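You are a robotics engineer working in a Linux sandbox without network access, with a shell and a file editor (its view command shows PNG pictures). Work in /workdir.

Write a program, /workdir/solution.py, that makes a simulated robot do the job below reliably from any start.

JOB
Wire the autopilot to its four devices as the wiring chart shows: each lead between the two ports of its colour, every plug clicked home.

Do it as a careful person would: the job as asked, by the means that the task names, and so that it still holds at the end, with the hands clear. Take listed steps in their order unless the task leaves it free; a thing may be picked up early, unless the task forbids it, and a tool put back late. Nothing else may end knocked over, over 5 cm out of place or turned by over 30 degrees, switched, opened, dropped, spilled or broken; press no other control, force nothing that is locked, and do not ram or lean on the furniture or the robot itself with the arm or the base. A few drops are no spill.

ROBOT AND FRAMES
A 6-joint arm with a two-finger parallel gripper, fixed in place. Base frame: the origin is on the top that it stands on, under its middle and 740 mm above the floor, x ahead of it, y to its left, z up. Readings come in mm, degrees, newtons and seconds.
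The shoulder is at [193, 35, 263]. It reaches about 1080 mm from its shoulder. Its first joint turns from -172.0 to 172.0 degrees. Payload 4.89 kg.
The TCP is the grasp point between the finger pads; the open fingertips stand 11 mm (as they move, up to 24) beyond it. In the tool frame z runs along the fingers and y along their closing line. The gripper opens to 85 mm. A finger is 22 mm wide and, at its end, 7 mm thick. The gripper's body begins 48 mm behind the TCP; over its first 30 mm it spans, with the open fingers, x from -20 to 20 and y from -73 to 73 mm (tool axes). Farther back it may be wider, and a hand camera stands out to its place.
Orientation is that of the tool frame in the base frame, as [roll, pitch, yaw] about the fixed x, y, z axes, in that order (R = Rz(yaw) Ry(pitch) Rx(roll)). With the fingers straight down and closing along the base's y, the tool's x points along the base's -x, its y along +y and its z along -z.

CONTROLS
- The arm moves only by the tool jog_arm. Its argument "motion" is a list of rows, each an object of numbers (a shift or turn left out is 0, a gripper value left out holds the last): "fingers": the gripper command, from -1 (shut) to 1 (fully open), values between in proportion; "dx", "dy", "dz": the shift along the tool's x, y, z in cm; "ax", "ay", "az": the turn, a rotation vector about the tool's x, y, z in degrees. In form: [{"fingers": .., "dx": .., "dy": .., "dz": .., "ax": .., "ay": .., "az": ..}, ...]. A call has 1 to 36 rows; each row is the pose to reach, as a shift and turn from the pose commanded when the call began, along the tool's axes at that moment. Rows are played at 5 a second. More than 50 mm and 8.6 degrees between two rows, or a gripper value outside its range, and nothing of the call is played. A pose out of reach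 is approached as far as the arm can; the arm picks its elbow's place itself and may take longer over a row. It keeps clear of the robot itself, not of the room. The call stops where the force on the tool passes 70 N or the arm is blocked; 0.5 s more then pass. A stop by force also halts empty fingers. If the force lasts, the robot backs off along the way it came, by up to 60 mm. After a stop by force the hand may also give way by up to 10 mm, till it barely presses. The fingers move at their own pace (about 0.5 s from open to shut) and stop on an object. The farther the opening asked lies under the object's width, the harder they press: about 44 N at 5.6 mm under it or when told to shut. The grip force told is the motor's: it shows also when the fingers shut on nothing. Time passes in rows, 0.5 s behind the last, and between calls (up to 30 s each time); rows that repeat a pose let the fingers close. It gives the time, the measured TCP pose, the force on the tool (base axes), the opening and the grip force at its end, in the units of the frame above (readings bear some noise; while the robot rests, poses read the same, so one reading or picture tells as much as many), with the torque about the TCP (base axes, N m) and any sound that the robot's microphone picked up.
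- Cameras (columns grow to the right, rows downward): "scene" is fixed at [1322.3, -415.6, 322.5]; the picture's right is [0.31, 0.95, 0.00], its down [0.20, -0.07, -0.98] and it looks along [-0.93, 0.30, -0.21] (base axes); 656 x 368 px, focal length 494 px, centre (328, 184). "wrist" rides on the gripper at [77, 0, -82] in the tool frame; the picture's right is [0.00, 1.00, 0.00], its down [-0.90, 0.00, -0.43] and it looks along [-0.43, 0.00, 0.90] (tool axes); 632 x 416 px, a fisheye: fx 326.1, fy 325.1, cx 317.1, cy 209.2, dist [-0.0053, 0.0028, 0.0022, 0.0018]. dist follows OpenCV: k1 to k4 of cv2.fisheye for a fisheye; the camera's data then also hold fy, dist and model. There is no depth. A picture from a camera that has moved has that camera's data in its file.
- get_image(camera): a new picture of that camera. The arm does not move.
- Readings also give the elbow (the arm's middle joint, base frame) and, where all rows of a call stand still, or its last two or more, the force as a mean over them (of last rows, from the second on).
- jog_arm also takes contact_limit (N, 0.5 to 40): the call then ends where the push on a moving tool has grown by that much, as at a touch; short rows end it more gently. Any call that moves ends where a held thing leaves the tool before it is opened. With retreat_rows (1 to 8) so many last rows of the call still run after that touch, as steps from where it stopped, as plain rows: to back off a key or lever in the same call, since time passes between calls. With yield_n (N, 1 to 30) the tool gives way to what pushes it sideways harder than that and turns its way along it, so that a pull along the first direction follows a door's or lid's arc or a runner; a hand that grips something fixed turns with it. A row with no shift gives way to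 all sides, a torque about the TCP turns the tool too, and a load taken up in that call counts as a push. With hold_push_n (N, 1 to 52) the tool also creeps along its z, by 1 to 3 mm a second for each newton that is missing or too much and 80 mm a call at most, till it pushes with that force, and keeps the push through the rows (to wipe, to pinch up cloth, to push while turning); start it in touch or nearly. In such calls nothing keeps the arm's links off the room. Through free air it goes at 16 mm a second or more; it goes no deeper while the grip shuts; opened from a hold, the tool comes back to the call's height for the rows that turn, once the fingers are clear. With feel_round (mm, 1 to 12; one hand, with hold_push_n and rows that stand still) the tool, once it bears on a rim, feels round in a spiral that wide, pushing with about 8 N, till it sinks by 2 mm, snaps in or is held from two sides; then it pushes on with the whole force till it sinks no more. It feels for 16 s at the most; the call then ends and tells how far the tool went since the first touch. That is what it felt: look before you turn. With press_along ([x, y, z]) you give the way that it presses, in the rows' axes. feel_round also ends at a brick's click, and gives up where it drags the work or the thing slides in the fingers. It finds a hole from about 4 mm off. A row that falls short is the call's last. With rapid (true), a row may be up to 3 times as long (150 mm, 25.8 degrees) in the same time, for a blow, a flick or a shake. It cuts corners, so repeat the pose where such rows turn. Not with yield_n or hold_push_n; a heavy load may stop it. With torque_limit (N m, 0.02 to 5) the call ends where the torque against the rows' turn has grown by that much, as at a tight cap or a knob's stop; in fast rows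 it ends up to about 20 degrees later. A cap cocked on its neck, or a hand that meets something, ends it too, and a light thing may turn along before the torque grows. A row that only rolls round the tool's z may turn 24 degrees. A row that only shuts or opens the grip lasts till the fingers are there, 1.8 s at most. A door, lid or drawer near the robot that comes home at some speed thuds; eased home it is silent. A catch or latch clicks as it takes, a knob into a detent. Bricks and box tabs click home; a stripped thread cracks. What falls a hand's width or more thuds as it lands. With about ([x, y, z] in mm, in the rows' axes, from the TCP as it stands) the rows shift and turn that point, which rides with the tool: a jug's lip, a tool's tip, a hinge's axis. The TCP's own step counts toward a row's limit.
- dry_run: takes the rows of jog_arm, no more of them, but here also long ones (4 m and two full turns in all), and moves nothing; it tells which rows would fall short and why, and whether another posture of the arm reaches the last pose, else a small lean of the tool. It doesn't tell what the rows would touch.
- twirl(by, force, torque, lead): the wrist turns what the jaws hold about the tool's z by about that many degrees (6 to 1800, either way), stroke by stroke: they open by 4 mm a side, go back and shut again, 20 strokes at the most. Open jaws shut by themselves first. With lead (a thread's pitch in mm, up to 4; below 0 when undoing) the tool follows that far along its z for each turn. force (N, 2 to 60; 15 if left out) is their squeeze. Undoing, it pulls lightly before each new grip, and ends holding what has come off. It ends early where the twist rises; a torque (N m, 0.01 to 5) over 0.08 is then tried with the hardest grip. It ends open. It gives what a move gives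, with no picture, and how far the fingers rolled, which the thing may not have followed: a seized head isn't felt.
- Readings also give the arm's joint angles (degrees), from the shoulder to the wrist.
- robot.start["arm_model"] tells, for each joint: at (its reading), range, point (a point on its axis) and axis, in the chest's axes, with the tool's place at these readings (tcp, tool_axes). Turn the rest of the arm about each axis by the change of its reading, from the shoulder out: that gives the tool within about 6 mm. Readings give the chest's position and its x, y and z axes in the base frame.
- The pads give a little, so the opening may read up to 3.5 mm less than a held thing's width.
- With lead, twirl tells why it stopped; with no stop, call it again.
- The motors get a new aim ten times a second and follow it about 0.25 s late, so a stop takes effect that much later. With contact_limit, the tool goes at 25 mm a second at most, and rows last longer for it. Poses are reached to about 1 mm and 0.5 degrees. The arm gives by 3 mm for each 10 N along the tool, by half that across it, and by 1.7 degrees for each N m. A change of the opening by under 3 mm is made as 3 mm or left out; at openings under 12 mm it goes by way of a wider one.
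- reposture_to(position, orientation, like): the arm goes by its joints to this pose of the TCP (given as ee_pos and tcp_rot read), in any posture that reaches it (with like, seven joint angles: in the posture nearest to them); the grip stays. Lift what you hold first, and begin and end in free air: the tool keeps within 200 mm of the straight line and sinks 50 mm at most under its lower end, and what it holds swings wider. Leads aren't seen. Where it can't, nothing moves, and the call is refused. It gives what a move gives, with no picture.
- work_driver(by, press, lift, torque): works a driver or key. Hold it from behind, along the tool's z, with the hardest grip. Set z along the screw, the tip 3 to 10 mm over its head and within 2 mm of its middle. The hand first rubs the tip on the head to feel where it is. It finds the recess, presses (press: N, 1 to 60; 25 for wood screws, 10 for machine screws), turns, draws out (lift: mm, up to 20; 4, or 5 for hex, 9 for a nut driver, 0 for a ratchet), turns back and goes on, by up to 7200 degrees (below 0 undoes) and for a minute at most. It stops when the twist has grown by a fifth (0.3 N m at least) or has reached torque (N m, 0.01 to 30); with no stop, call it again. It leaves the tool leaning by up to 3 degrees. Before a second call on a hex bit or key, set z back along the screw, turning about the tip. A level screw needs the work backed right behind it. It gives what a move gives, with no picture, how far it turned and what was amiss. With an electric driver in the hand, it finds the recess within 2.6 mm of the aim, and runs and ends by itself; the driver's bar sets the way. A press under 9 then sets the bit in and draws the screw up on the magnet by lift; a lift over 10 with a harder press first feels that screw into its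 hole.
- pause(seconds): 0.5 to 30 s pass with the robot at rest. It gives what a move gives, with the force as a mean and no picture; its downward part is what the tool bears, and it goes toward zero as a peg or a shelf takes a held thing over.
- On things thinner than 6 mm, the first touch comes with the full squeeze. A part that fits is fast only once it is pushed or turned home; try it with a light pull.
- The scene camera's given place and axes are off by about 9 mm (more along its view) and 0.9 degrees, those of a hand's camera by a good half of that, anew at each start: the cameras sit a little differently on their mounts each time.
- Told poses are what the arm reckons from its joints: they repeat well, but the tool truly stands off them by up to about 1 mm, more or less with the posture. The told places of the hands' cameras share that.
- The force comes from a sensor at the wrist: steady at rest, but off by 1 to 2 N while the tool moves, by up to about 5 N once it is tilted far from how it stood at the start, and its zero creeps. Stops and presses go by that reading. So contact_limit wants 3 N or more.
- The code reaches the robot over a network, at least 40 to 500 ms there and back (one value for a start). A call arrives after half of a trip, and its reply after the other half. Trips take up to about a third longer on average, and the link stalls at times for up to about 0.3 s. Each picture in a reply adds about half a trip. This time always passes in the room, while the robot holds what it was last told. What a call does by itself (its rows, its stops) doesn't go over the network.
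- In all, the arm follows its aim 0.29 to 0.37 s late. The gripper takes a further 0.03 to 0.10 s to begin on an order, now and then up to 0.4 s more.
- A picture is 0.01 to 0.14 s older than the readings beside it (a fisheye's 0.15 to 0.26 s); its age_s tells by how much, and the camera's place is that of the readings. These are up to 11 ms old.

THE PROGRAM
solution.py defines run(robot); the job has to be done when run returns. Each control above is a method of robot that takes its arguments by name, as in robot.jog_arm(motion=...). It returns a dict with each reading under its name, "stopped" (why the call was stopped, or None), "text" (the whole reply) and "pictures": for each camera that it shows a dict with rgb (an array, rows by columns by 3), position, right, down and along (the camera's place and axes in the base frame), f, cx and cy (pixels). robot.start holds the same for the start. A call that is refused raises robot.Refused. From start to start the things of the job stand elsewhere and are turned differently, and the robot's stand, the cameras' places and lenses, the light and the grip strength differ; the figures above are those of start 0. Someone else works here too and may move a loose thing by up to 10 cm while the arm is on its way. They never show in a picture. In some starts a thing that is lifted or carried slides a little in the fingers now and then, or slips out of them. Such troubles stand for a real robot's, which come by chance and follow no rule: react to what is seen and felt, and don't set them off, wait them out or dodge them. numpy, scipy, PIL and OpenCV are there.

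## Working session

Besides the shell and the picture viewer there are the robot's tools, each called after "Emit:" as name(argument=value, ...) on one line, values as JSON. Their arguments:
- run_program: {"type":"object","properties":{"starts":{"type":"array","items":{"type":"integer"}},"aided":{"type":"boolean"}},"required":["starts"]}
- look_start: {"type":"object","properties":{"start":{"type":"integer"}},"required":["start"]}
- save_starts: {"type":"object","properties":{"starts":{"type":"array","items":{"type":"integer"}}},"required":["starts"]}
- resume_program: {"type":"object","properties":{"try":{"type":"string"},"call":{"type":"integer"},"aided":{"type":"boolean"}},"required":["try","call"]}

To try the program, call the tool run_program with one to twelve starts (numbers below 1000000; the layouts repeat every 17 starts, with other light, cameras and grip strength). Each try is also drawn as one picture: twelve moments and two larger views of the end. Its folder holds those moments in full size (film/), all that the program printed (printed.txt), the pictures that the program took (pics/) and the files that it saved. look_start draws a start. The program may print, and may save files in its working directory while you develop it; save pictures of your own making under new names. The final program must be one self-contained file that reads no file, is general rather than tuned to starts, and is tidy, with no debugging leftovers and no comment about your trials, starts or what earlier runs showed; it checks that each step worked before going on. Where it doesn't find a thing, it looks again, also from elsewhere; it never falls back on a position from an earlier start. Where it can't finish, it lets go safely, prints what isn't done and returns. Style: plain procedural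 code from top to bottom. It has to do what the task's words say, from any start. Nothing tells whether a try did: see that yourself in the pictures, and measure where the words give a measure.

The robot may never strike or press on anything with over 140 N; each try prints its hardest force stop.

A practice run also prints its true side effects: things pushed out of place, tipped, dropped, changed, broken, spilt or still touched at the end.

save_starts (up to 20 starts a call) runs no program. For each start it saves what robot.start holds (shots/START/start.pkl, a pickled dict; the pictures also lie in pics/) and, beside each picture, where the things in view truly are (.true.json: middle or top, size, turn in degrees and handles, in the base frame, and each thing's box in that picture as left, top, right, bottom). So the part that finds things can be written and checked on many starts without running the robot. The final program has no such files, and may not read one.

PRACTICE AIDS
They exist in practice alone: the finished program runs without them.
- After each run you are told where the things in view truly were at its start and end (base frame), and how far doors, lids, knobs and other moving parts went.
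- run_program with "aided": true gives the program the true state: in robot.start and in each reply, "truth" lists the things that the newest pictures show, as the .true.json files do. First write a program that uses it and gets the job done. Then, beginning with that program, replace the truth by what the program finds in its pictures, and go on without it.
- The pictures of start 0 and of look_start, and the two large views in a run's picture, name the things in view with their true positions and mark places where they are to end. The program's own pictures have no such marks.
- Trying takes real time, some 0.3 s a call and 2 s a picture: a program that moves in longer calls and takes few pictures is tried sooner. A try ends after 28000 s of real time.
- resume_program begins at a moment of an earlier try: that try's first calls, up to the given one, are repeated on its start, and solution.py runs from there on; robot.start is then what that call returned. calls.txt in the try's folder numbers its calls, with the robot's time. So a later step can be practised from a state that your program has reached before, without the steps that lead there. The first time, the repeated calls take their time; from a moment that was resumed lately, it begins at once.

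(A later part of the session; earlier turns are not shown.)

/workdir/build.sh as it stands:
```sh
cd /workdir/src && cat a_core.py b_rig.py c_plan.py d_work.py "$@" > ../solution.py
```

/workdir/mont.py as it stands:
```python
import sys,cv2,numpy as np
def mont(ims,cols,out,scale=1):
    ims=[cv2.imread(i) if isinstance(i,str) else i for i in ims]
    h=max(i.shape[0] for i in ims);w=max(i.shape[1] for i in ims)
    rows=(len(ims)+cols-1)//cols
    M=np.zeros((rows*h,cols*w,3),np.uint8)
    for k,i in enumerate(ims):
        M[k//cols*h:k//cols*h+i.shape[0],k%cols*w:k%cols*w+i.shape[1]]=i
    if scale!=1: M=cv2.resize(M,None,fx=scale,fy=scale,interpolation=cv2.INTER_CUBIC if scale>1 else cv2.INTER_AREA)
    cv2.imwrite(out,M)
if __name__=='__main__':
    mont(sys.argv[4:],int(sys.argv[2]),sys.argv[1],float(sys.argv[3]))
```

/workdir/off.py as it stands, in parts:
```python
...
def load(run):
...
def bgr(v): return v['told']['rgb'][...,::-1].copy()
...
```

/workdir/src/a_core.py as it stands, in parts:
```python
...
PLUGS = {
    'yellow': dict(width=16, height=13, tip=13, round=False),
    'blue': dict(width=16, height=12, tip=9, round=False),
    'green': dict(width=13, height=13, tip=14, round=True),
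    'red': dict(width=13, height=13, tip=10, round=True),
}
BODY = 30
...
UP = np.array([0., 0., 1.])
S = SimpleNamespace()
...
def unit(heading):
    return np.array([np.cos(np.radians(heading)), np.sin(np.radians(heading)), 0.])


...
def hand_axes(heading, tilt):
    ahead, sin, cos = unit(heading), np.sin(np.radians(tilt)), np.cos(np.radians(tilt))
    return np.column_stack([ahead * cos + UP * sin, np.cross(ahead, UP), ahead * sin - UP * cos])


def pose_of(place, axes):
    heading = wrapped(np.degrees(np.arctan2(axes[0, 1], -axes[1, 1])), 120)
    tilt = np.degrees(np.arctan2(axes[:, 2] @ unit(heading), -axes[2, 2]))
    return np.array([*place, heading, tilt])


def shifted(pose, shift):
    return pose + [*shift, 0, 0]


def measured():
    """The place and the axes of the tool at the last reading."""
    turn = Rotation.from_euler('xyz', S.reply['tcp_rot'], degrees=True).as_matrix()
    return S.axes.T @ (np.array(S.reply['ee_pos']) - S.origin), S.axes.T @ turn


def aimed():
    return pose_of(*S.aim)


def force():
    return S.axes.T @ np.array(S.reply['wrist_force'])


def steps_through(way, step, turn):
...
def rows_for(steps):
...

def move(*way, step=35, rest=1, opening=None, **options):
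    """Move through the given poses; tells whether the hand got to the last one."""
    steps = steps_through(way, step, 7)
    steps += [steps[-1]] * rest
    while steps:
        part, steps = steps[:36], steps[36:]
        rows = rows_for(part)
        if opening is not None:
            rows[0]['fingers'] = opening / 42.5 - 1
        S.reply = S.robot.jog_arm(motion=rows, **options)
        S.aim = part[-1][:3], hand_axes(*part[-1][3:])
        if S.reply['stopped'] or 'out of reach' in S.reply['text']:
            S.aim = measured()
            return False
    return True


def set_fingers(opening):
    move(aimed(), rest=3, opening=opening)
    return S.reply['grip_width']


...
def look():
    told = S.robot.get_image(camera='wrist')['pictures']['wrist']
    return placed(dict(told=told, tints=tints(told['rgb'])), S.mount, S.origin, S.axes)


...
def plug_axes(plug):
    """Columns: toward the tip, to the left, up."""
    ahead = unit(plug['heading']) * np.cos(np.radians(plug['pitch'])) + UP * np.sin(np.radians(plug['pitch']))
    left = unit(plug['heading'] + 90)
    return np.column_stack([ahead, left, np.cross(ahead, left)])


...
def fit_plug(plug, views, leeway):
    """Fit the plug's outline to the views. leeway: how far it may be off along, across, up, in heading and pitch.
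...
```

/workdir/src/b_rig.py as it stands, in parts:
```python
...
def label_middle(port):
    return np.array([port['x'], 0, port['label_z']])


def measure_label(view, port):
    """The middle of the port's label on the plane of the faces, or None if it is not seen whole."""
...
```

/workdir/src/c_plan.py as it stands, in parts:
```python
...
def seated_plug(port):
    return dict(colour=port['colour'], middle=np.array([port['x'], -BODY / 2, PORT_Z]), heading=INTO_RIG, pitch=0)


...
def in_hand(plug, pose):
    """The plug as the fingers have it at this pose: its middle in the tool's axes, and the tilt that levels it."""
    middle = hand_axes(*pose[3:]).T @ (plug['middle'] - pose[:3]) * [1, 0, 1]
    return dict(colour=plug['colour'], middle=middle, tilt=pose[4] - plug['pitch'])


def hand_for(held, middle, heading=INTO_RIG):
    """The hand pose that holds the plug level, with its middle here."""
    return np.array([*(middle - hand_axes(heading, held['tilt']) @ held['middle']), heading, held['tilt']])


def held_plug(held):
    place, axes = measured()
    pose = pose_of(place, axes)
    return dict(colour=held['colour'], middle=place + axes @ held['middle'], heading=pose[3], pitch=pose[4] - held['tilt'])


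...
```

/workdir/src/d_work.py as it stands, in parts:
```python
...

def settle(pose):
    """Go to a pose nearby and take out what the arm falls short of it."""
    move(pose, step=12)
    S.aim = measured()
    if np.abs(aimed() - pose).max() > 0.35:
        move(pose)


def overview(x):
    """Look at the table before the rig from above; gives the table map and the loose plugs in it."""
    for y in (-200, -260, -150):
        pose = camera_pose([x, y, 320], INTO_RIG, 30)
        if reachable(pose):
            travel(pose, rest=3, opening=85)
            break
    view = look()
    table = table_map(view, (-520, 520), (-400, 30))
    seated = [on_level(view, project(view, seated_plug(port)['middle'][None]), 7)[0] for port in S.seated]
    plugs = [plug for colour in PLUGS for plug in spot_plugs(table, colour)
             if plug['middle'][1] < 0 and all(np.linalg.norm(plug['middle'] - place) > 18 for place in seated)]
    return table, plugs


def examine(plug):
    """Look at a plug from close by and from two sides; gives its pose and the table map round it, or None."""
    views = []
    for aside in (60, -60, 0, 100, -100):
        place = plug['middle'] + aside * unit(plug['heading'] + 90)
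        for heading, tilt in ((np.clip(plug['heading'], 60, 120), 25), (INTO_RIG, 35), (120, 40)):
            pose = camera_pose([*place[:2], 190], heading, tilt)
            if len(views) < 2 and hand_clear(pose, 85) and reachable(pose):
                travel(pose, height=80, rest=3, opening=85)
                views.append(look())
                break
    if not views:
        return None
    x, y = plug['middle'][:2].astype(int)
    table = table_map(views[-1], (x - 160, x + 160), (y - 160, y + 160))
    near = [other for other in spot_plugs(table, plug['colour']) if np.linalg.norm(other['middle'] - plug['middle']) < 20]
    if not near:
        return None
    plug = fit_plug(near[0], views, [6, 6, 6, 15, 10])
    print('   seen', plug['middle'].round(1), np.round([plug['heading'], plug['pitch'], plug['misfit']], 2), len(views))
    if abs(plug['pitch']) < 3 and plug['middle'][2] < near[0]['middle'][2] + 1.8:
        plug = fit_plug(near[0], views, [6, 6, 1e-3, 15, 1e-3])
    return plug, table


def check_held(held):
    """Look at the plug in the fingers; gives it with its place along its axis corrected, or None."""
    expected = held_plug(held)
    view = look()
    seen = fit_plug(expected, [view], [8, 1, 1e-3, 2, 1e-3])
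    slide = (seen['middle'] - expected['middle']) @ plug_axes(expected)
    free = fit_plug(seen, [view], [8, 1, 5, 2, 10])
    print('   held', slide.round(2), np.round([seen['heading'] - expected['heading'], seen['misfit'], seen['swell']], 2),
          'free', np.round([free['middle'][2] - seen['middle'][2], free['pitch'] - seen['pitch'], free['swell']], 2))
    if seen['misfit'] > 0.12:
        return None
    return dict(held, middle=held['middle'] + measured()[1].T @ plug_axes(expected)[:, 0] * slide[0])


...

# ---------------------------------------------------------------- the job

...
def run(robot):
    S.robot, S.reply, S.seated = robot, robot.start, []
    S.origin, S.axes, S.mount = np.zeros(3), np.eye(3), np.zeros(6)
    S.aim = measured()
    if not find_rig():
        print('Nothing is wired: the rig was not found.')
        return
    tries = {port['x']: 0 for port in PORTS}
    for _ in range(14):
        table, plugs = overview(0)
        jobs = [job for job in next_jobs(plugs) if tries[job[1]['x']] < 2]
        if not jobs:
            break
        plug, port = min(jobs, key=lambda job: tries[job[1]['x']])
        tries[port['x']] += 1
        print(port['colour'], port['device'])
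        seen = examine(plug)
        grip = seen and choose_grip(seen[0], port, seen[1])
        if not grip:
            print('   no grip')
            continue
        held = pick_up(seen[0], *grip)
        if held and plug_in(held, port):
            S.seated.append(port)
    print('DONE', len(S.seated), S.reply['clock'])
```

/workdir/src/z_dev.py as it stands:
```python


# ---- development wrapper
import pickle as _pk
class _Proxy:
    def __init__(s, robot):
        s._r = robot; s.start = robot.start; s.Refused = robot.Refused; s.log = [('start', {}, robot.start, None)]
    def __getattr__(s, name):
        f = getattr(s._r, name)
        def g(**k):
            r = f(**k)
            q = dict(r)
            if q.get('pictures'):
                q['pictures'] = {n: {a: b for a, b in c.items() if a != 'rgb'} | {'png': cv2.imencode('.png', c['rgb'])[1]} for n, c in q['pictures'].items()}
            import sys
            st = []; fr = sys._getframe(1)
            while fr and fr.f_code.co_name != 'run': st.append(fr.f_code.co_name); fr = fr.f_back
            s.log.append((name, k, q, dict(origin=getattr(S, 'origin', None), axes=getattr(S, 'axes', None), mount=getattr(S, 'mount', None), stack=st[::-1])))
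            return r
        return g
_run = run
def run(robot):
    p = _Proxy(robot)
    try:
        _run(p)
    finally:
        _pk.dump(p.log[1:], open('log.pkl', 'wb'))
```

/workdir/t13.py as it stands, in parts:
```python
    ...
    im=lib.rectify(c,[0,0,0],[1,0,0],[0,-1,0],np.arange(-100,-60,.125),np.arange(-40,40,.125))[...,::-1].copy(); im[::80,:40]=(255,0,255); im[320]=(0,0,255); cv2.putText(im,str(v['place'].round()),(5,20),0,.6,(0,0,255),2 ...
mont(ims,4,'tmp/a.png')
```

```bash
cd /workdir && cat > t14.py <<'E'
from off import *
L=pickle.load(open('runs/014_start11/log.pkl','rb'))
cmd=None; n=0
for i,(name,k,r,m) in enumerate(L):
    if name!='jog_arm': continue
    p=np.array(r['ee_pos']); R=Rotation.from_euler('xyz',r['tcp_rot'],degrees=True).as_matrix()
    row=k['motion'][-1]; d=np.array([row[a] for a in('dx','dy','dz')])*10
    if cmd is None or r['stopped']:
        if 60<i<125: print(i,'STOP',p,r['wrist_force'],r['stopped'])
        cmd=(p,R); continue
    dw=cmd[1]@d
    cmd=(cmd[0]+dw,cmd[1]@Rotation.from_rotvec([row[a] for a in('ax','ay','az')],degrees=True).as_matrix())
    if 25<i<125: print(i,m['stack'][-2:],len(k['motion']),dw.round(1),'err',(p-cmd[0]).round(1),Rotation.from_matrix(R@cmd[1].T).as_rotvec(degrees=True).round(1),r['wrist_force'])
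E
python t14.py
```

```text
26 ['find_rig', 'move'] 9 [100.3  -0.1   2.6] err [-0.4  0.8 -0.7] [ 0.1 -0.  -0.1] [1.0, -1.7, -0.8]
29 ['find_rig', 'move'] 8 [  0.  -14.5  -3.4] err [-0.3  0.2 -0.7] [0.4 0.  0.1] [1.3, -0.3, -0.2]
32 ['find_rig', 'move'] 9 [100.2  13.8   0.8] err [-0.6  0.7 -0.4] [ 0.2 -0.2  0.1] [0.3, -0.1, -1.7]
35 ['find_rig', 'move'] 13 [ 24.2 -19.    2.4] err [ 0.2  0.3 -0.7] [-0.1  0.1 -0. ] [1.1, -0.9, 0.2]
38 ['find_rig', 'move'] 9 [65.6  4.9 -3.3] err [ 0.1  1.  -0.6] [ 0.1  0.1 -0.2] [0.8, -0.3, -0.5]
41 ['travel', 'move'] 14 [-189.9 -115.2  152.7] err [-0.2  0.5 -0.9] [ 0.1 -0.1 -0.1] [1.4, -0.4, -0.5]
44 ['travel', 'move'] 12 [-144.1  115.7 -127.5] err [-0.1  0.5  0.1] [ 0.2 -0.1 -0.1] [1.1, -0.7, 0.4]
47 ['travel', 'move'] 9 [109.6 -48.8   0.1] err [ 0.1  0.4 -1. ] [ 0.1 -0.  -0. ] [0.1, -0.2, 0.1]
50 ['pick_up', 'move'] 2 [-46.7  44.4 -11.2] err [0.3 0.4 0. ] [ 0.1 -0.1 -0.2] [1.1, -0.6, 0.6]
51 ['pick_up', 'move'] 3 [ -0.   -0.1 -33. ] err [ 0.1  1.1 -0.8] [ 0.1  0.1 -0.2] [1.4, -0.5, 0.8]
52 ['pick_up', 'move'] 5 [ -0.1  -0.8 -11.8] err [-0.2  0.7 -0.4] [0.1 0.1 0.2] [1.3, -0.6, 1.0]
53 ['set_fingers', 'move'] 4 [0. 0. 0.] err [-0.2  0.6 -0.3] [0.1 0.1 0.2] [1.2, -0.1, 0.9]
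55 ['move'] 21 [-179.1   57.7   57.5] err [-0.1  0.5 -0.8] [ 0.2 -0.  -0.1] [1.5, -0.5, -0.3]
56 ['settle', 'move'] 4 [ -0.   11.9 -24. ] err [0.  0.9 0. ] [ 0.2 -0.  -0.1] [1.0, -0.7, 0.1]
57 ['settle', 'move'] 2 [ 0.3  0.7 -0.4] err [-0.3  0.1 -0.7] [ 0.4 -0.1  0.1] [1.0, -0.5, 0.4]
59 ['settle', 'move'] 2 [-3. -0.  0.] err [ 0.1  1.2 -0.7] [ 0.3 -0.1  0.1] [1.3, -0.1, 0.2]
60 ['settle', 'move'] 2 [-0.1 -0.3  0.7] err [ 0.2  1.1 -0.4] [ 0.4 -0.2  0.2] [1.3, -0.3, -0.3]
61 STOP [277.7 -65.   61.4] [1.2, -1.2, 0.1] stopped in row 8: the force on the tool changed by as much as was asked; the commanded pose now lies on the row's line, as far along as the tool got
62 ['move'] 3 [ 0.  -3.4  0. ] err [-0.3 -0.1 -0.2] [ 0.  -0.1 -0. ] [1.1, -0.2, 0.1]
63 ['settle', 'move'] 2 [ 0.9  0.  -0.6] err [-0.4  0.5  0.2] [ 0.1  0.2 -0.4] [0.9, -0.5, -0.3]
64 ['settle', 'move'] 2 [ 0.4 -0.5 -0.2] err [-0.1  0.1 -0.7] [ 0.2  0.3 -0.3] [0.6, 0.0, -0.1]
65 STOP [279.5 -61.2  60.8] [3.5, -1.1, -1.2] stopped in row 12: the force on the tool changed by as much as was asked; the commanded pose now lies on the row's line, as far along as the tool got
66 ['move'] 4 [ 0.  -7.2  0. ] err [-0.6 -0.3  0. ] [-0.   0.2  0. ] [0.7, 0.1, -0.3]
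67 ['settle', 'move'] 2 [-0.2 -0.  -0. ] err [-0.4 -0.3  0. ] [-0.   0.2  0.1] [1.0, 0.0, -0.4]
68 ['settle', 'move'] 2 [0.4 0.3 0. ] err [-0.9 -0.7 -0.1] [ 0.2 -0.2  0.2] [0.8, -0.2, 0.1]
69 STOP [279.3 -59.5  60.7] [1.7, 2.3, 0.0] stopped in row 12: the force on the tool changed by as much as was asked; the commanded pose now lies on the row's line, as far along as the tool got
70 ['move'] 4 [ 0.  -8.9  0. ] err [-0.2 -0.7 -0.2] [ 0.2  0.2 -0. ] [1.3, -0.1, -0.5]
71 ['settle', 'move'] 2 [0.7 0.  0.1] err [-0.6 -1.8 -0.1] [0.1 0.2 0.3] [1.2, 0.4, -0.5]
72 ['settle', 'move'] 2 [0.6 1.8 0.1] err [-0.1 -1.7 -0.4] [0.2 0.3 0.1] [1.0, -0.4, -0.4]
73 STOP [280.  -59.5  61. ] [1.1, 1.9, 0.1] stopped in row 11: the force on the tool changed by as much as was asked; the commanded pose now lies on the row's line, as far along as the tool got
74 ['move'] 4 [ 0.  -8.9  0. ] err [ 0.2 -1.6 -0.4] [-0.1 -0.2 -0. ] [1.2, 0.1, -0.2]
75 ['settle', 'move'] 2 [ 0.6  0.  -0.2] err [-0.4 -1.6 -0.2] [-0.1 -0.2  0. ] [1.3, 0.2, 0.0]
76 ['settle', 'move'] 2 [0.4 1.6 0.2] err [-0.3 -1.8 -0.6] [-0.2 -0.5  0. ] [0.9, 0.0, 0.0]
77 STOP [281.3 -65.4  61.3] [0.9, -1.1, -0.1] stopped in row 8: the force on the tool changed by as much as was asked; the commanded pose now lies on the row's line, as far along as the tool got
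78 ['move'] 2 [ 0. -3.  0.] err [-0.4  0.5 -0.2] [0.5 0.2 0.1] [1.1, 0.2, -0.4]
79 ['settle', 'move'] 2 [-0.1 -0.  -0.5] err [-0.3  0.6 -0.8] [0.2 0.2 0. ] [0.7, -0.2, 0.0]
80 ['settle', 'move'] 2 [ 0.3 -0.6  0.8] err [-0.1  0.4 -0.5] [0.4 0.3 0. ] [0.6, -0.5, -0.5]
81 STOP [281.5 -65.2  61. ] [0.9, -1.0, -0.4] stopped in row 9: the force on the tool changed by as much as was asked; the commanded pose now lies on the row's line, as far along as the tool got
82 ['move'] 3 [ 0.  -3.2  0. ] err [-0.   0.8 -0.2] [ 0.3 -0.2  0. ] [1.0, -0.3, -0.3]
83 ['settle', 'move'] 2 [ 0.4  0.  -0.2] err [-0.4  0.7  0. ] [ 0.4 -0.2  0. ] [0.8, -0.3, -0.2]
84 ['settle', 'move'] 2 [ 0.4 -0.7  0. ] err [-0.2  0.6  0.2] [ 0.1 -0.3 -0.1] [0.8, 0.1, -0.3]
85 STOP [282.4 -65.1  60.9] [1.0, -1.5, -0.2] stopped in row 9: the force on the tool changed by as much as was asked; the commanded pose now lies on the row's line, as far along as the tool got
86 ['move'] 3 [ 0.  -3.3  0. ] err [-0.2 -0.   0.1] [-0.1 -0.1  0. ] [1.2, -0.5, 0.1]
87 ['settle', 'move'] 2 [ 0.2  0.  -0.1] err [-0.3 -0.   0.1] [-0.1  0.2  0. ] [1.1, -0.3, -0.1]
88 STOP [282.5 -65.3  60.6] [0.7, -1.4, 0.2] stopped in row 8: the force on the tool changed by as much as was asked; the commanded pose now lies on the row's line, as far along as the tool got
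89 ['move'] 3 [ 0.  -3.1  0. ] err [-0.3  0.4  0.1] [-0.1 -0.2  0.1] [1.1, 0.0, -0.1]
90 ['settle', 'move'] 2 [1.1 0.  0.2] err [-0.3  0.1  0.8] [ 0.  -0.2  0. ] [0.5, -0.2, -0.2]
91 ['settle', 'move'] 2 [ 0.3 -0.1 -0.8] err [-0.7  0.3  0.3] [ 0.2  0.1 -0.1] [0.5, -0.2, 0.1]
92 STOP [283.6 -65.1  60.7] [0.8, -0.8, 0.2] stopped in row 8: the force on the tool changed by as much as was asked; the commanded pose now lies on the row's line, as far along as the tool got
93 ['move'] 3 [ 0.  -3.3 -0. ] err [-0.2 -0.3 -0.3] [ 0.2 -0.1  0. ] [0.8, -0.1, 0.0]
94 ['settle', 'move'] 2 [-3.  -0.  -2.9] err [ 0.2 -0.3 -1. ] [0.4 0.2 0. ] [0.8, -0.4, 0.2]
95 ['settle', 'move'] 2 [-0.2  0.3  1. ] err [ 0.2  0.2 -0.6] [ 0.3 -0.  -0. ] [0.7, -0.5, -0.2]
96 STOP [280.  -63.7  59.3] [1.5, -0.8, 0.3] stopped in row 9: the force on the tool changed by as much as was asked; the commanded pose now lies on the row's line, as far along as the tool got
97 ['move'] 3 [ 0.  -4.7  0. ] err [ 0.7  0.2 -1. ] [ 0.4  0.1 -0. ] [0.9, 0.1, -0.1]
98 ['settle', 'move'] 2 [ 0.6  0.  -0.5] err [ 0.1  0.2 -0.5] [ 0.1  0.1 -0.1] [1.0, 0.1, -0.3]
99 ['settle', 'move'] 2 [-0.1 -0.2  0.5] err [ 0.2  0.4 -1. ] [ 0.1  0.2 -0.1] [1.1, -0.1, 0.0]
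100 STOP [280.7 -64.5  58.4] [0.7, -0.4, 0.0] stopped in row 9: the force on the tool changed by as much as was asked; the commanded pose now lies on the row's line, as far along as the tool got
101 ['move'] 3 [ 0.  -3.9 -0. ] err [ 0.1 -0.1 -0.2] [ 0.7 -0.1 -0. ] [1.2, -0.3, -0.2]
102 ['settle', 'move'] 2 [-0.1 -0.   1.1] err [ 0.3 -0.  -0.2] [ 0.3 -0.1  0.1] [1.0, 0.0, -0.2]
103 STOP [280.5 -64.   59.8] [0.6, -0.3, -0.4] stopped in row 8: the force on the tool changed by as much as was asked; the commanded pose now lies on the row's line, as far along as the tool got
104 ['move'] 3 [ 0.  -4.4  0. ] err [-0.1 -0.  -0.5] [-0.1 -0.1  0. ] [1.4, 0.1, 0.0]
105 ['settle', 'move'] 2 [0.1 0.  0.4] err [ 0.1 -0.1  0.3] [-0.4  0.1  0. ] [1.1, -0.2, -0.2]
106 ['settle', 'move'] 2 [-0.1  0.1 -0.3] err [ 0.1 -0.2  0.4] [-0.1  0.   0.2] [1.3, -0.1, -0.1]
107 STOP [280.1 -62.2  60.2] [0.5, -1.6, -0.2] stopped in row 10: the force on the tool changed by as much as was asked; the commanded pose now lies on the row's line, as far along as the tool got
108 ['move'] 4 [ 0.  -6.2  0. ] err [ 1.   0.5 -0.5] [ 0.2  0.1 -0.3] [1.0, 0.4, -0.4]
109 ['settle', 'move'] 2 [0.5 0.  0.6] err [ 0.8 -0.1 -1.1] [ 0.3  0.1 -0.6] [0.7, -0.1, -0.5]
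110 ['settle', 'move'] 2 [-0.8  0.1  1.1] err [ 0.4 -0.  -1.1] [ 0.1 -0.1 -0.6] [0.9, -0.2, 0.0]
111 STOP [279.9 -59.8  60.8] [0.9, 2.3, 0.3] stopped in row 11: the force on the tool changed by as much as was asked; the commanded pose now lies on the row's line, as far along as the tool got
112 ['move'] 4 [ 0.  -8.6 -0. ] err [ 0.8 -1.1  0.4] [ 0.1 -0.1 -0. ] [1.3, -0.3, -0.4]
113 ['settle', 'move'] 2 [0.7 0.  0.6] err [ 0.5 -2.   0.8] [0.3 0.2 0.2] [0.8, -0.1, -0.5]
114 ['settle', 'move'] 2 [-0.5  2.  -0.8] err [ 1.  -1.3  0.8] [ 0.1  0.1 -0.2] [0.9, -1.0, -0.2]
115 STOP [279.8 -61.   61.1] [0.5, -1.7, -0.5] stopped in row 11: the force on the tool changed by as much as was asked; the commanded pose now lies on the row's line, as far along as the tool got
116 ['move'] 4 [ 0.  -7.4 -0. ] err [ 0.6 -0.5  0.2] [ 0.6 -0.1  0.1] [0.5, -0.1, -0.2]
117 ['settle', 'move'] 2 [0.8 0.  1. ] err [ 0.6 -0.   0.1] [ 0.6 -0.2 -0. ] [0.8, 0.0, -0.2]
118 ['settle', 'move'] 2 [-0.6  0.  -0.1] err [ 1.3 -0.   0.2] [ 0.5 -0.2 -0.1] [0.8, 0.0, -0.3]
119 STOP [280.4 -63.4  61.6] [-0.6, -1.2, -3.8] stopped in row 9: the force on the tool changed by as much as was asked; the commanded pose now lies on the row's line, as far along as the tool got
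120 ['move'] 3 [ 0. -5.  0.] err [0.5 0.3 0.9] [ 0.3 -0.1 -0.1] [0.7, -0.1, -0.1]
121 ['settle', 'move'] 2 [0.2 0.  1.2] err [0.3 0.1 0.5] [ 0.4 -0.2 -0. ] [0.8, -0.2, -0.3]
122 ['settle', 'move'] 2 [-0.3 -0.1 -0.5] err [0.6 0.2 1. ] [ 0.1 -0.2 -0. ] [0.7, 0.2, -0.5]
123 STOP [279.9 -61.5  62.2] [0.5, -2.5, -1.8] stopped in row 11: the force on the tool changed by as much as was asked; the commanded pose now lies on the row's line, as far along as the tool got
124 ['move'] 4 [ 0.  -6.9 -0. ] err [0.6 0.4 0.9] [ 0.1  0.  -0. ] [0.8, 0.2, 0.1]
```

```bash
cd /workdir/src && python - <<'E'
s=open('a_core.py').read()
a=s.index("def move("); b=s.index("def set_fingers")
s=s[:a]+'''def trust_reading(share):
    """Shift the reckoned aim toward the measured pose, which scatters round it."""
    (place, axes), (seen_place, seen_axes) = S.aim, measured()
    turn = Rotation.from_matrix(axes.T @ seen_axes) ** share
    S.aim = place + share * (seen_place - place), axes @ turn.as_matrix()


def move(*way, step=35, rest=1, opening=None, **options):
    """Move through the given poses; tells whether the hand got to the last one."""
    steps = steps_through(way, step, 7)
    steps += [steps[-1]] * rest
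    while steps:
        part, steps = steps[:36], steps[36:]
        rows = rows_for(part)
        if opening is not None:
            rows[0]['fingers'] = opening / 42.5 - 1
        S.reply = S.robot.jog_arm(motion=rows, **options)
        S.aim = part[-1][:3], hand_axes(*part[-1][3:])
        if S.reply['stopped'] or 'out of reach' in S.reply['text']:
            S.aim, S.readings = measured(), 1
            return False
    if rest and np.linalg.norm(force()) < 4:
        S.readings = min(S.readings + 1, 6)
        trust_reading(1 / S.readings)
    return True


'''+s[b:]
open('a_core.py','w').write(s)
s=open('d_work.py').read()
a=s.index("def settle"); b=s.index("def overview")
s=s[:a]+s[b:]
s=s.replace("near[0]['middle'][2] + 1.8","near[0]['middle'][2] + 2.5")
a=s.index("def check_held"); b=s.index("# ---------------------------------------------------------------- the job")
s=s[:a]+'''def check_held(held, view):
    """The held plug with its place in the fingers as the view shows it, or None if it is not there."""
    expected = held_plug(held)
    seen = fit_plug(expected, [view], [8, 1, 1e-3, 2, 1e-3])
    slide = (seen['middle'] - expected['middle']) @ plug_axes(expected)
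    print('   held', slide[:2].round(2), np.round([seen['heading'] - expected['heading'], seen['misfit'], seen['swell']], 2))
    if seen['misfit'] > 0.12:
        return None
    place, axes = measured()
    return dict(held, middle=axes.T @ (seen['middle'] - place))


def pick_up(plug, pose, opening):
    """Take the plug; gives how it is held, or None."""
    move(shifted(pose, 45 * UP), opening=opening, rest=0)
    move(shifted(pose, 12 * UP), step=17)
    if not move(pose, step=3, contact_limit=8):
        print('   descent stopped', (aimed() - pose).round(1))
    width = set_fingers(0)
    held = in_hand(plug, pose_of(*measured()))
    print('   width', width, S.reply['gripper_force'], force().round(1), pose.round(0), opening)
    if abs(width - PLUGS[plug['colour']]['width']) < 1.5:
        held = check_held(held, look())
        if held:
            return held
    let_go(opening)
    return None


def let_go(opening):
    set_fingers(opening)
    move(shifted(aimed(), 60 * UP - 12 * unit(aimed()[3])), step=15)


def short_of_home(held):
    return -BODY / 2 - held_plug(held)['middle'][1]


def push(limit, idle):
    """Push straight ahead up to this force, eased sideways by what binds; tells whether the plug clicked."""
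    ease = (force() - idle) * [0.15, 0, 0.22]
    start = shifted(aimed(), ease if np.linalg.norm(ease) > 0.2 else 0 * ease)
    move(shifted(start, [0, 1, 0]), shifted(start, [0, 32, 0]), step=1.2, rest=0, contact_limit=limit)
    return 'snap' in S.reply['text']


def plug_in(held, port):
    """Carry the held plug to the port and push it home; tells whether it clicked."""
    tip = PLUGS[held['colour']]['tip']
    gate = seated_plug(port)['middle'] - [0, tip + 4, 0]
    before = hand_for(held, gate)
    move([*aimed()[:2], before[2] + 24, *aimed()[3:]], shifted(before, [0, -14, 24]), step=12)
    move(shifted(before, [0, -2, 0]), step=8, rest=2)
    view = look()
    label = measure_label(view, port)
    print('   label', None if label is None else (label - label_middle(port)).round(1))
    held, clicked = check_held(held, view), False
    for aside, rise in ((0, 0), (0, 0.8), (0, -1.2), (1, 0), (-1, 0), (0, 2.2), (0, -2.5), (0, 3.6), (0, -3.8)):
        if not held:
            break
        move(hand_for(held, gate + [aside, 0, rise]), step=3)
        idle = force()
        for limit in (20, 26, 30):
            clicked = push(limit, idle)
            print('   push', aside, rise, limit, clicked, round(short_of_home(held), 1), (force() - idle).round(1))
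            if clicked or short_of_home(held) > 7.2:
                break
        if clicked:
            break
        move(shifted(aimed(), [0, short_of_home(held) - tip - 6, 0]), step=3, rest=2)
        held = check_held(held, look())
    if not clicked:
        move(shifted(before, [0, -50, 0]), shifted(before, [0, -50, -32]), step=10)
    let_go(PLUGS[port['colour']]['width'] + 9)
    return clicked


'''+s[b:]
s=s.replace("    S.aim = measured()\n    if not find_rig","    S.aim, S.readings = measured(), 1\n    if not find_rig")
s=s.replace("tries[job[1]['x']] < 2","tries[job[1]['x']] < 1")
open('d_work.py','w').write(s)
E
cat >> z_dev.py <<'E'
_print = print
_lines = []
def print(*a):
    _lines.append(' '.join(map(str, a)))
    open('out.txt', 'w').write('\n'.join(_lines) + '\n')
    if not _lines[-1].startswith(' ') and not _lines[-1].split()[0] in PLUGS: _print(*a)
E
sh ../build.sh z_dev.py
```

```text
(no output)
```

Emit:
run_program(starts=[0,2,5,6,8,9])

```text
start 0: the program ran to its end; ended at 421 s after 204 calls; force stops 0; side effects: none; picture: runs/015_start0/film.png
truly, at the start (base frame, mm): yellow lead middle [534.0, -171.0, 3.0]; yellow plug middle [495.0, -69.0, 7.0], turned 5.0 degrees; yellow plug middle [555.0, -63.0, 7.0], turned 4.0 degrees; blue lead middle [286.0, -183.0, 3.0]; blue plug middle [313.0, -79.0, 6.0], turned -31.0 degrees; blue plug middle [364.0, -109.0, 6.0], turned -31.0 degrees; green lead middle [784.0, -212.0, 3.0]; green plug middle [703.0, -137.0, 7.0], turned 31.0 degrees; green plug middle [754.0, -105.0, 7.0], turned 31.0 degrees; red lead middle [608.0, -254.0, 3.0]; red plug middle [531.0, -177.0, 7.0], turned 28.0 degrees; red plug middle [592.0, -142.0, 7.0], turned 23.0 degrees
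truly, at the end (base frame, mm): yellow lead middle [499.0, -152.0, 15.0]; yellow plug middle [493.0, -69.0, 7.0], turned -5.0 degrees; yellow plug middle [480.0, -37.0, 40.0], turned 0.0 degrees; blue lead middle [452.0, -140.0, 21.0]; blue plug middle [385.0, -39.0, 40.0], turned 0.0 degrees; blue plug middle [520.0, -39.0, 40.0], turned 0.0 degrees; green lead middle [650.0, -138.0, 21.0]; green plug middle [560.0, -37.0, 40.0], turned 1.0 degrees; green plug middle [695.0, -37.0, 40.0], turned 0.0 degrees; red lead middle [681.0, -130.0, 25.0]; red plug middle [600.0, -40.0, 40.0], turned 0.0 degrees; red plug middle [800.0, -39.0, 40.0], turned -1.0 degrees
rig at [540.7 -24.3  -0. ], from 47 label sightings that agree to 0.24 px
DONE 7 419.8

start 2: the program ran to its end; ended at 268 s after 179 calls; force stops 0; side effects: none; picture: runs/015_start2/film.png
truly, at the start (base frame, mm): yellow lead middle [338.0, -432.0, 3.0]; yellow plug middle [382.0, -332.0, 7.0], turned -39.0 degrees; yellow plug middle [428.0, -370.0, 7.0], turned -39.0 degrees; blue lead middle [120.0, -367.0, 3.0]; blue plug middle [169.0, -271.0, 6.0], turned -43.0 degrees; blue plug middle [213.0, -312.0, 6.0], turned -43.0 degrees; green lead middle [461.0, -609.0, 4.0]; green plug middle [534.0, -515.0, 7.0], turned -49.0 degrees; green plug middle [548.0, -566.0, 7.0], turned -45.0 degrees; red lead middle [425.0, -566.0, 4.0]; red plug middle [429.0, -459.0, 7.0], turned -19.0 degrees; red plug middle [487.0, -476.0, 7.0], turned -16.0 degrees
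truly, at the end (base frame, mm): yellow lead middle [327.0, -396.0, 16.0]; yellow plug middle [381.0, -331.0, 7.0], turned -46.0 degrees; yellow plug middle [384.0, -295.0, 40.0], turned -45.0 degrees; blue lead middle [291.0, -347.0, 20.0]; blue plug middle [315.0, -230.0, 40.0], turned -45.0 degrees; blue plug middle [411.0, -325.0, 40.0], turned -45.0 degrees; green lead middle [496.0, -623.0, 6.0]; green plug middle [597.0, -564.0, 9.0], turned -64.0 degrees; green plug middle [567.0, -583.0, 6.0], turned -40.0 degrees; red lead middle [474.0, -521.0, 21.0]; red plug middle [467.0, -381.0, 40.0], turned -45.0 degrees; red plug middle [609.0, -523.0, 40.0], turned -45.0 degrees; wiring chart middle [529.0, -139.0, 133.0], turned -36.0 degrees
rig at [ 434.6 -328.2  -45. ], from 47 label sightings that agree to 0.29 px
DONE 5 268.0

start 5: the program ran to its end; ended at 307 s after 193 calls; force stops 0; side effects: none; picture: runs/015_start5/film.png
truly, at the start (base frame, mm): yellow lead middle [495.0, -211.0, 4.0]; yellow plug middle [431.0, -121.0, 7.0], turned 20.0 degrees; yellow plug middle [488.0, -101.0, 7.0], turned 19.0 degrees; blue lead middle [310.0, -203.0, 3.0]; blue plug middle [292.0, -97.0, 6.0], turned -7.0 degrees; blue plug middle [352.0, -103.0, 6.0], turned -7.0 degrees; green lead middle [675.0, -176.0, 3.0]; green plug middle [708.0, -71.0, 7.0], turned -34.0 degrees; green plug middle [759.0, -104.0, 7.0], turned -33.0 degrees; red lead middle [559.0, -163.0, 3.0]; red plug middle [574.0, -59.0, 7.0], turned -21.0 degrees; red plug middle [629.0, -77.0, 7.0], turned -30.0 degrees; wiring chart middle [647.0, 206.0, 133.0], turned -9.0 degrees
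truly, at the end (base frame, mm): yellow lead middle [374.0, -137.0, 13.0]; yellow plug middle [280.0, -38.0, 40.0], turned 0.0 degrees; yellow plug middle [503.0, -48.0, 7.0], turned -45.0 degrees; blue lead middle [443.0, -139.0, 20.0]; blue plug middle [385.0, -40.0, 40.0], turned 0.0 degrees; blue plug middle [520.0, -39.0, 40.0], turned 0.0 degrees; green lead middle [646.0, -167.0, 11.0]; green plug middle [560.0, -37.0, 40.0], turned 0.0 degrees; green plug middle [759.0, -104.0, 7.0], turned -33.0 degrees; red lead middle [677.0, -126.0, 24.0]; red plug middle [600.0, -39.0, 40.0], turned 0.0 degrees; red plug middle [800.0, -39.0, 40.0], turned -1.0 degrees
rig at [540.3 -24.5  -0. ], from 47 label sightings that agree to 0.20 px
DONE 6 306.4

start 6: the program ran to its end; ended at 392 s after 216 calls; force stops 0; side effects: none; picture: runs/015_start6/film.png
truly, at the start (base frame, mm): yellow lead middle [379.0, -212.0, 3.0]; yellow plug middle [416.0, -109.0, 7.0], turned -36.0 degrees; yellow plug middle [464.0, -144.0, 7.0], turned -36.0 degrees; blue lead middle [246.0, -245.0, 3.0]; blue plug middle [241.0, -137.0, 6.0], turned -14.0 degrees; blue plug middle [299.0, -151.0, 6.0], turned -14.0 degrees; green lead middle [718.0, -162.0, 3.0]; green plug middle [711.0, -48.0, 7.0], turned -18.0 degrees; green plug middle [768.0, -67.0, 7.0], turned -18.0 degrees; red lead middle [631.0, -232.0, 3.0]; red plug middle [604.0, -127.0, 7.0], turned -2.0 degrees; red plug middle [664.0, -129.0, 7.0], turned -2.0 degrees
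truly, at the end (base frame, mm): yellow lead middle [395.0, -132.0, 20.0]; yellow plug middle [280.0, -37.0, 40.0], turned 0.0 degrees; yellow plug middle [480.0, -37.0, 40.0], turned 0.0 degrees; blue lead middle [409.0, -120.0, 24.0]; blue plug middle [385.0, -40.0, 40.0], turned 0.0 degrees; blue plug middle [520.0, -40.0, 40.0], turned 0.0 degrees; green lead middle [662.0, -168.0, 15.0]; green plug middle [546.0, -112.0, 8.0], turned 31.0 degrees; green plug middle [695.0, -37.0, 40.0], turned 0.0 degrees; red lead middle [603.0, -174.0, 10.0]; red plug middle [600.0, -39.0, 40.0], turned 0.0 degrees; red plug middle [669.0, -119.0, 7.0], turned -18.0 degrees
rig at [539.6 -23.8  -0. ], from 46 label sightings that agree to 0.22 px
DONE 6 391.6

start 8: the program ran to its end; ended at 379 s after 203 calls; force stops 0; side effects: none; picture: runs/015_start8/film.png
truly, at the start (base frame, mm): yellow lead middle [490.0, -292.0, 3.0]; yellow plug middle [474.0, -183.0, 7.0], turned -8.0 degrees; yellow plug middle [534.0, -192.0, 7.0], turned -8.0 degrees; blue lead middle [339.0, -231.0, 3.0]; blue plug middle [314.0, -126.0, 6.0], turned -3.0 degrees; blue plug middle [374.0, -129.0, 6.0], turned -3.0 degrees; green lead middle [761.0, -300.0, 3.0]; green plug middle [719.0, -198.0, 7.0], turned 6.0 degrees; green plug middle [779.0, -191.0, 7.0], turned 6.0 degrees; red lead middle [573.0, -232.0, 3.0]; red plug middle [558.0, -115.0, 7.0], turned -29.0 degrees; red plug middle [610.0, -145.0, 7.0], turned -29.0 degrees; wiring chart middle [545.0, 152.0, 133.0], turned 0.0 degrees
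truly, at the end (base frame, mm): yellow lead middle [393.0, -218.0, 14.0]; yellow plug middle [280.0, -88.0, 40.0], turned 0.0 degrees; yellow plug middle [531.0, -185.0, 7.0], turned -28.0 degrees; blue lead middle [430.0, -187.0, 24.0]; blue plug middle [385.0, -89.0, 40.0], turned 0.0 degrees; blue plug middle [520.0, -89.0, 40.0], turned 0.0 degrees; green lead middle [657.0, -185.0, 22.0]; green plug middle [560.0, -87.0, 40.0], turned 1.0 degrees; green plug middle [695.0, -87.0, 40.0], turned 0.0 degrees; red lead middle [691.0, -183.0, 20.0]; red plug middle [600.0, -89.0, 40.0], turned 0.0 degrees; red plug middle [799.0, -89.0, 39.0], turned -1.0 degrees
rig at [539.6 -74.5   0. ], from 47 label sightings that agree to 0.28 px
DONE 7 378.8

start 9: the program ran to its end; ended at 378 s after 193 calls; force stops 0; side effects: none; picture: runs/015_start9/film.png
truly, at the start (base frame, mm): yellow lead middle [525.0, -206.0, 5.0]; yellow plug middle [490.0, -103.0, 7.0], turned 3.0 degrees; yellow plug middle [547.0, -98.0, 9.0], turned 3.0 degrees; blue lead middle [378.0, -288.0, 2.0]; blue plug middle [293.0, -222.0, 6.0], turned 36.0 degrees; blue plug middle [341.0, -187.0, 6.0], turned 36.0 degrees; green lead middle [711.0, -268.0, 3.0]; green plug middle [740.0, -162.0, 7.0], turned -31.0 degrees; green plug middle [791.0, -193.0, 7.0], turned -31.0 degrees; red lead middle [570.0, -167.0, 3.0]; red plug middle [590.0, -62.0, 7.0], turned -27.0 degrees; red plug middle [644.0, -87.0, 7.0], turned -25.0 degrees
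truly, at the end (base frame, mm): yellow lead middle [364.0, -150.0, 12.0]; yellow plug middle [280.0, -37.0, 40.0], turned 0.0 degrees; yellow plug middle [505.0, -84.0, 7.0], turned -54.0 degrees; blue lead middle [447.0, -140.0, 20.0]; blue plug middle [385.0, -39.0, 40.0], turned 0.0 degrees; blue plug middle [520.0, -39.0, 40.0], turned 0.0 degrees; green lead middle [673.0, -149.0, 13.0]; green plug middle [743.0, -144.0, 7.0], turned -91.0 degrees; green plug middle [695.0, -37.0, 40.0], turned 0.0 degrees; red lead middle [701.0, -133.0, 19.0]; red plug middle [600.0, -39.0, 40.0], turned 1.0 degrees; red plug middle [800.0, -39.0, 40.0], turned 0.0 degrees
rig at [540.6 -24.2  -0. ], from 46 label sightings that agree to 0.26 px
DONE 6 377.3
```

```bash
cd /workdir; cat runs/015_start0/out.txt; grep -hE "push|label|no grip|stopped" runs/015_start{2,5,6,8,9}/out.txt | paste -sd' ' | sed 's/  */ /g; s/label/\nlabel/g'
```

```text
rig at [540.7 -24.3  -0. ], from 47 label sightings that agree to 0.24 px
blue autopilot
   seen [-175.7  -85.1    7.2] [5.924e+01 1.020e+00 1.000e-02] 2
   width 16.1 43.4 [0.3 0.5 1.3] [-182.  -96.   27.   59.   35.] 29
   held [ 0.06 -0.7 ] [0.21 0.02 0.14]
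   label [ 0.6  0.  -0.4]
   held [-0.   -0.06] [0.03 0.01 0.06]
   push 0 0 20 True -0.3 [ 0.8 -2.8 -0.7]
blue camera
   seen [-211.4  -51.4    7.1] [133.26   0.39   0.  ] 2
   width 16.1 43.6 [0.4 0.4 1.8] [-203.  -60.   27.  133.   35.] 29
   held [ 0.11 -0.35] [ 0.04  0.01 -0.15]
   label [ 0.3  0.  -1.8]
   held [ 0.23 -0.23] [0.53 0.01 0.24]
   push 0 0 20 True 0.1 [-0.3 -1.5 -1.5]
yellow lidar
   seen [-44.7 -46.4   7.3] [94.91  0.85  0.  ] 2
   no grip
yellow autopilot
   seen [ 15.1 -41.2   7.3] [94.19  0.65  0.  ] 2
   width 16.1 43.6 [0.2 0.6 0.9] [ 16. -53.  27.  94.  35.] 29
   held [-0.49 -0.74] [-0.37  0.03  0.87]
   label [ 0.3  0.  -0.5]
   held [0.11 0.  ] [-0.14  0.02  0.82]
   push 0 0 20 True 0.1 [-0.5 -2.3  1.3]
red power
   seen [  52.3 -118.2    7.2] [112.79   0.63   0.  ] 2
   width 12.7 43.4 [0.7 0.6 1.3] [  57. -130.   27.  113.   35.] 26
   held [ 0.09 -0.8 ] [-0.04  0.01  0.1 ]
   label [0.5 0.  0.2]
   held [ 0.28 -0.27] [0.33 0.01 0.1 ]
   push 0 0 20 True -0.1 [ 0.4 -1.5 -1.2]
red autopilot
   seen [  -9.9 -148.5    7.7] [162.26  -1.95   0.  ] 2
   width 12.5 43.7 [-0.2  0.2  1.7] [   2. -152.   27.  162.   35.] 26
   held [-0.31 -0.48] [ 0.69  0.01 -0.01]
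   label [ 0.3  0.  -1. ]
   held [ 0.97 -0.3 ] [0.81 0.01 0.14]
   push 0 0 20 False 3.7 [ 0.7 -1.3  1.8]
   push 0 0 26 True -0.0 [ 0.8 -1.1 -0.8]
green autopilot
   seen [ 164.3 -114.2    7.2] [121.18   0.36   0.  ] 2
   width 12.7 43.8 [0.5 0.5 1.4] [ 171. -125.   27.  121.   35.] 26
   held [-0.1  -0.71] [ 0.11  0.   -0.23]
   label [ 0.   0.  -0.4]
   held [0.65 0.  ] [ 0.59  0.01 -0.11]
   push 0 0 20 True 0.1 [-0.7 -1.7 -1.6]
green radio
   seen [211.8 -74.2   6.9] [64.73  0.31  0.  ] 2
   width 12.7 43.9 [0.7 1.1 1.2] [205. -88.  25.  65.  50.] 20
   held [ 0.23 -0.84] [0.26 0.01 0.13]
   label [0.2 0.  0.1]
   held [-0.2  -0.08] [0.01 0.01 0.13]
   push 0 0 20 True -0.2 [-0.5 -1.9 -0.5]
DONE 7 419.8
rig at [ 434.6 -328.2 -45. ], from 47 
label sightings that agree to 0.29 px 
label [ 0.5 0. -0.4] push 0 0 20 True 0.3 [-0.8 -1.5 -1.3] 
label [ 0.1 0. -1.2] push 0 0 20 True 0.2 [-0.9 -1.5 -1.5] no grip 
label [ 0.4 0. -0.1] push 0 0 20 True 0.1 [ 0.1 -2.5 -1.4] 
label [ 0.4 0. -0.5] push 0 0 20 True -0.1 [-1.6 -1.8 -0.9] 
label None push 0 0 20 True 0.4 [ 0.6 -2.3 -0.9] no grip no grip rig at [540.3 -24.5 -0. ], from 47 
label sightings that agree to 0.20 px 
label [ 0.3 0. -0.7] push 0 0 20 True -0.1 [ 0.9 -2.2 -0.8] 
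label [ 0.4 0. -0.9] push 0 0 20 True 0.2 [ 0. -1.9 -1.3] 
label None push 0 0 20 True 0.3 [-1.4 -1.7 -0.9] no grip 
label [ 0.3 0. -0.3] push 0 0 20 True -0.6 [ 0. -1.1 -0.9] 
label [0. 0. 0.2] push 0 0 20 True -1.1 [ 0.8 0.2 -1. ] 
label [ 0.2 0. -0.1] push 0 0 20 True -1.3 [ 2. 1.5 -1. ] no grip rig at [539.6 -23.8 -0. ], from 46 
label sightings that agree to 0.22 px 
label [ 0.4 0. -1.4] push 0 0 20 True 0.1 [ 1. -2. -0.5] 
label [-0.1 0. -0.3] push 0 0 20 True 0.0 [-0.2 -1.5 -1.6] 
label [ 0.5 0. -0.3] push 0 0 20 True 0.3 [-0.4 -1. -1.5] 
label [-0. 0. -1.8] push 0 0 20 True 0.6 [ 0.1 -3.2 -2.7] no grip 
label [ 0.1 0. -1.2] push 0 0 20 True -0.1 [ 0.4 -1.9 -1.1] 
label [ 0.3 0. -0.2] push 0 0 20 False 10.2 [ 0. -2.3 0.6] push 0 0.8 20 False 10.2 [-0.8 -1.3 0. ] push 0 -1.2 20 False -2.4 [ 0.2 -1.2 -0.2] push 0 -1.2 26 False -2.5 [ 0.3 -1.7 0. ] push 0 -1.2 30 False -2.5 [ 0.2 -1.8 -1.3] 
label [ 0.5 0. -1.7] push 0 0 20 True 0.2 [ 0. -2. 1.9] rig at [539.6 -74.5 0. ], from 47 
label sightings that agree to 0.28 px 
label None push 0 0 20 True 0.3 [-1. -1.6 2.3] 
label [ 0.6 0. -2.3] push 0 0 20 True 0.3 [ 0.9 -2.2 -1. ] 
label None push 0 0 20 True 0.8 [-0.2 -1.8 -1.2] no grip 
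label [0.8 0. 0.7] push 0 0 20 True -2.1 [ 1.4 2.2 -0.4] 
label [0.4 0. 0. ] push 0 0 20 True -1.1 [ 0.6 -0.6 -0.8] 
label [ 0.5 0. -0.8] push 0 0 20 True -0.9 [ 2.5 0.4 -1.4] 
label [-0.3 0. -0.5] push 0 0 20 True -1.0 [-0. -0.9 -1. ] rig at [540.6 -24.2 -0. ], from 46 
label sightings that agree to 0.26 px 
label [ 0.1 0. -0.6] push 0 0 20 True 0.4 [ 0.1 -3.4 -0.6] 
label [0. 0. 0.1] push 0 0 20 True 0.0 [-0.1 -2. -1.5] 
label None push 0 0 20 True -0.0 [-0.5 -1.8 -1.6] no grip 
label [0.3 0. 0.7] push 0 0 20 True -0.5 [ 0.1 -1.6 -1.5] 
label [ 0.3 0. -0.2] push 0 0 20 True -0.1 [ 1.1 -2.4 -1.6] no grip 
label [ 0. 0. -0.3] push 0 0 20 True 0.0 [ 0.5 -1.2 -2.2]
```

```bash
cd /workdir && cat > v1.py <<'E'
from off import *
# montage of the overview before each "no grip"
ims=[]
for run in sys.argv[1:]:
    L,V=load(run)
    ov=[v for v in V if 'overview' in v['meta']['stack']]
    txt=open(f'runs/{run}/out.txt').read().split('\n'); k=-1
    for l in txt:
        if l.split(' ')[0] in PLUGS: k+=1; name=l
        if 'no grip' in l:
            im=cv2.resize(bgr(ov[k])[20:280,80:560],None,fx=1.3,fy=1.3); cv2.putText(im,run+' '+name,(5,20),0,.6,(255,0,255),2); ims.append(im)
mont(ims,3,'tmp/a.png')
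E
python v1.py 015_start{0,2,5,6,8,9}; grep -A14 "green autopilot" runs/015_start6/out.txt
```

```text
green autopilot
   seen [170.6 -26.2   7.1] [71.85  0.57  0.  ] 2
   width 12.9 34.0 [-1.  -0.5  0.5] [167. -38.  27.  72.  35.] 26
   held [0.02 0.53] [ 0.09  0.   -0.06]
   label [ 0.3  0.  -0.2]
   held [ 0.66 -0.  ] [ 0.29  0.02 -0.44]
   push 0 0 20 False 10.2 [ 0.  -2.3  0.6]
   held [-1.11 -0.14] [ 0.6   0.02 -0.45]
   push 0 0.8 20 False 10.2 [-0.8 -1.3  0. ]
   held [-0.52  0.13] [ 0.5   0.03 -0.58]
   push 0 -1.2 20 False -2.4 [ 0.2 -1.2 -0.2]
   push 0 -1.2 26 False -2.5 [ 0.3 -1.7  0. ]
   push 0 -1.2 30 False -2.5 [ 0.2 -1.8 -1.3]
   held [-5.48  0.09] [ 1.71  0.12 -2.07]
green radio
```

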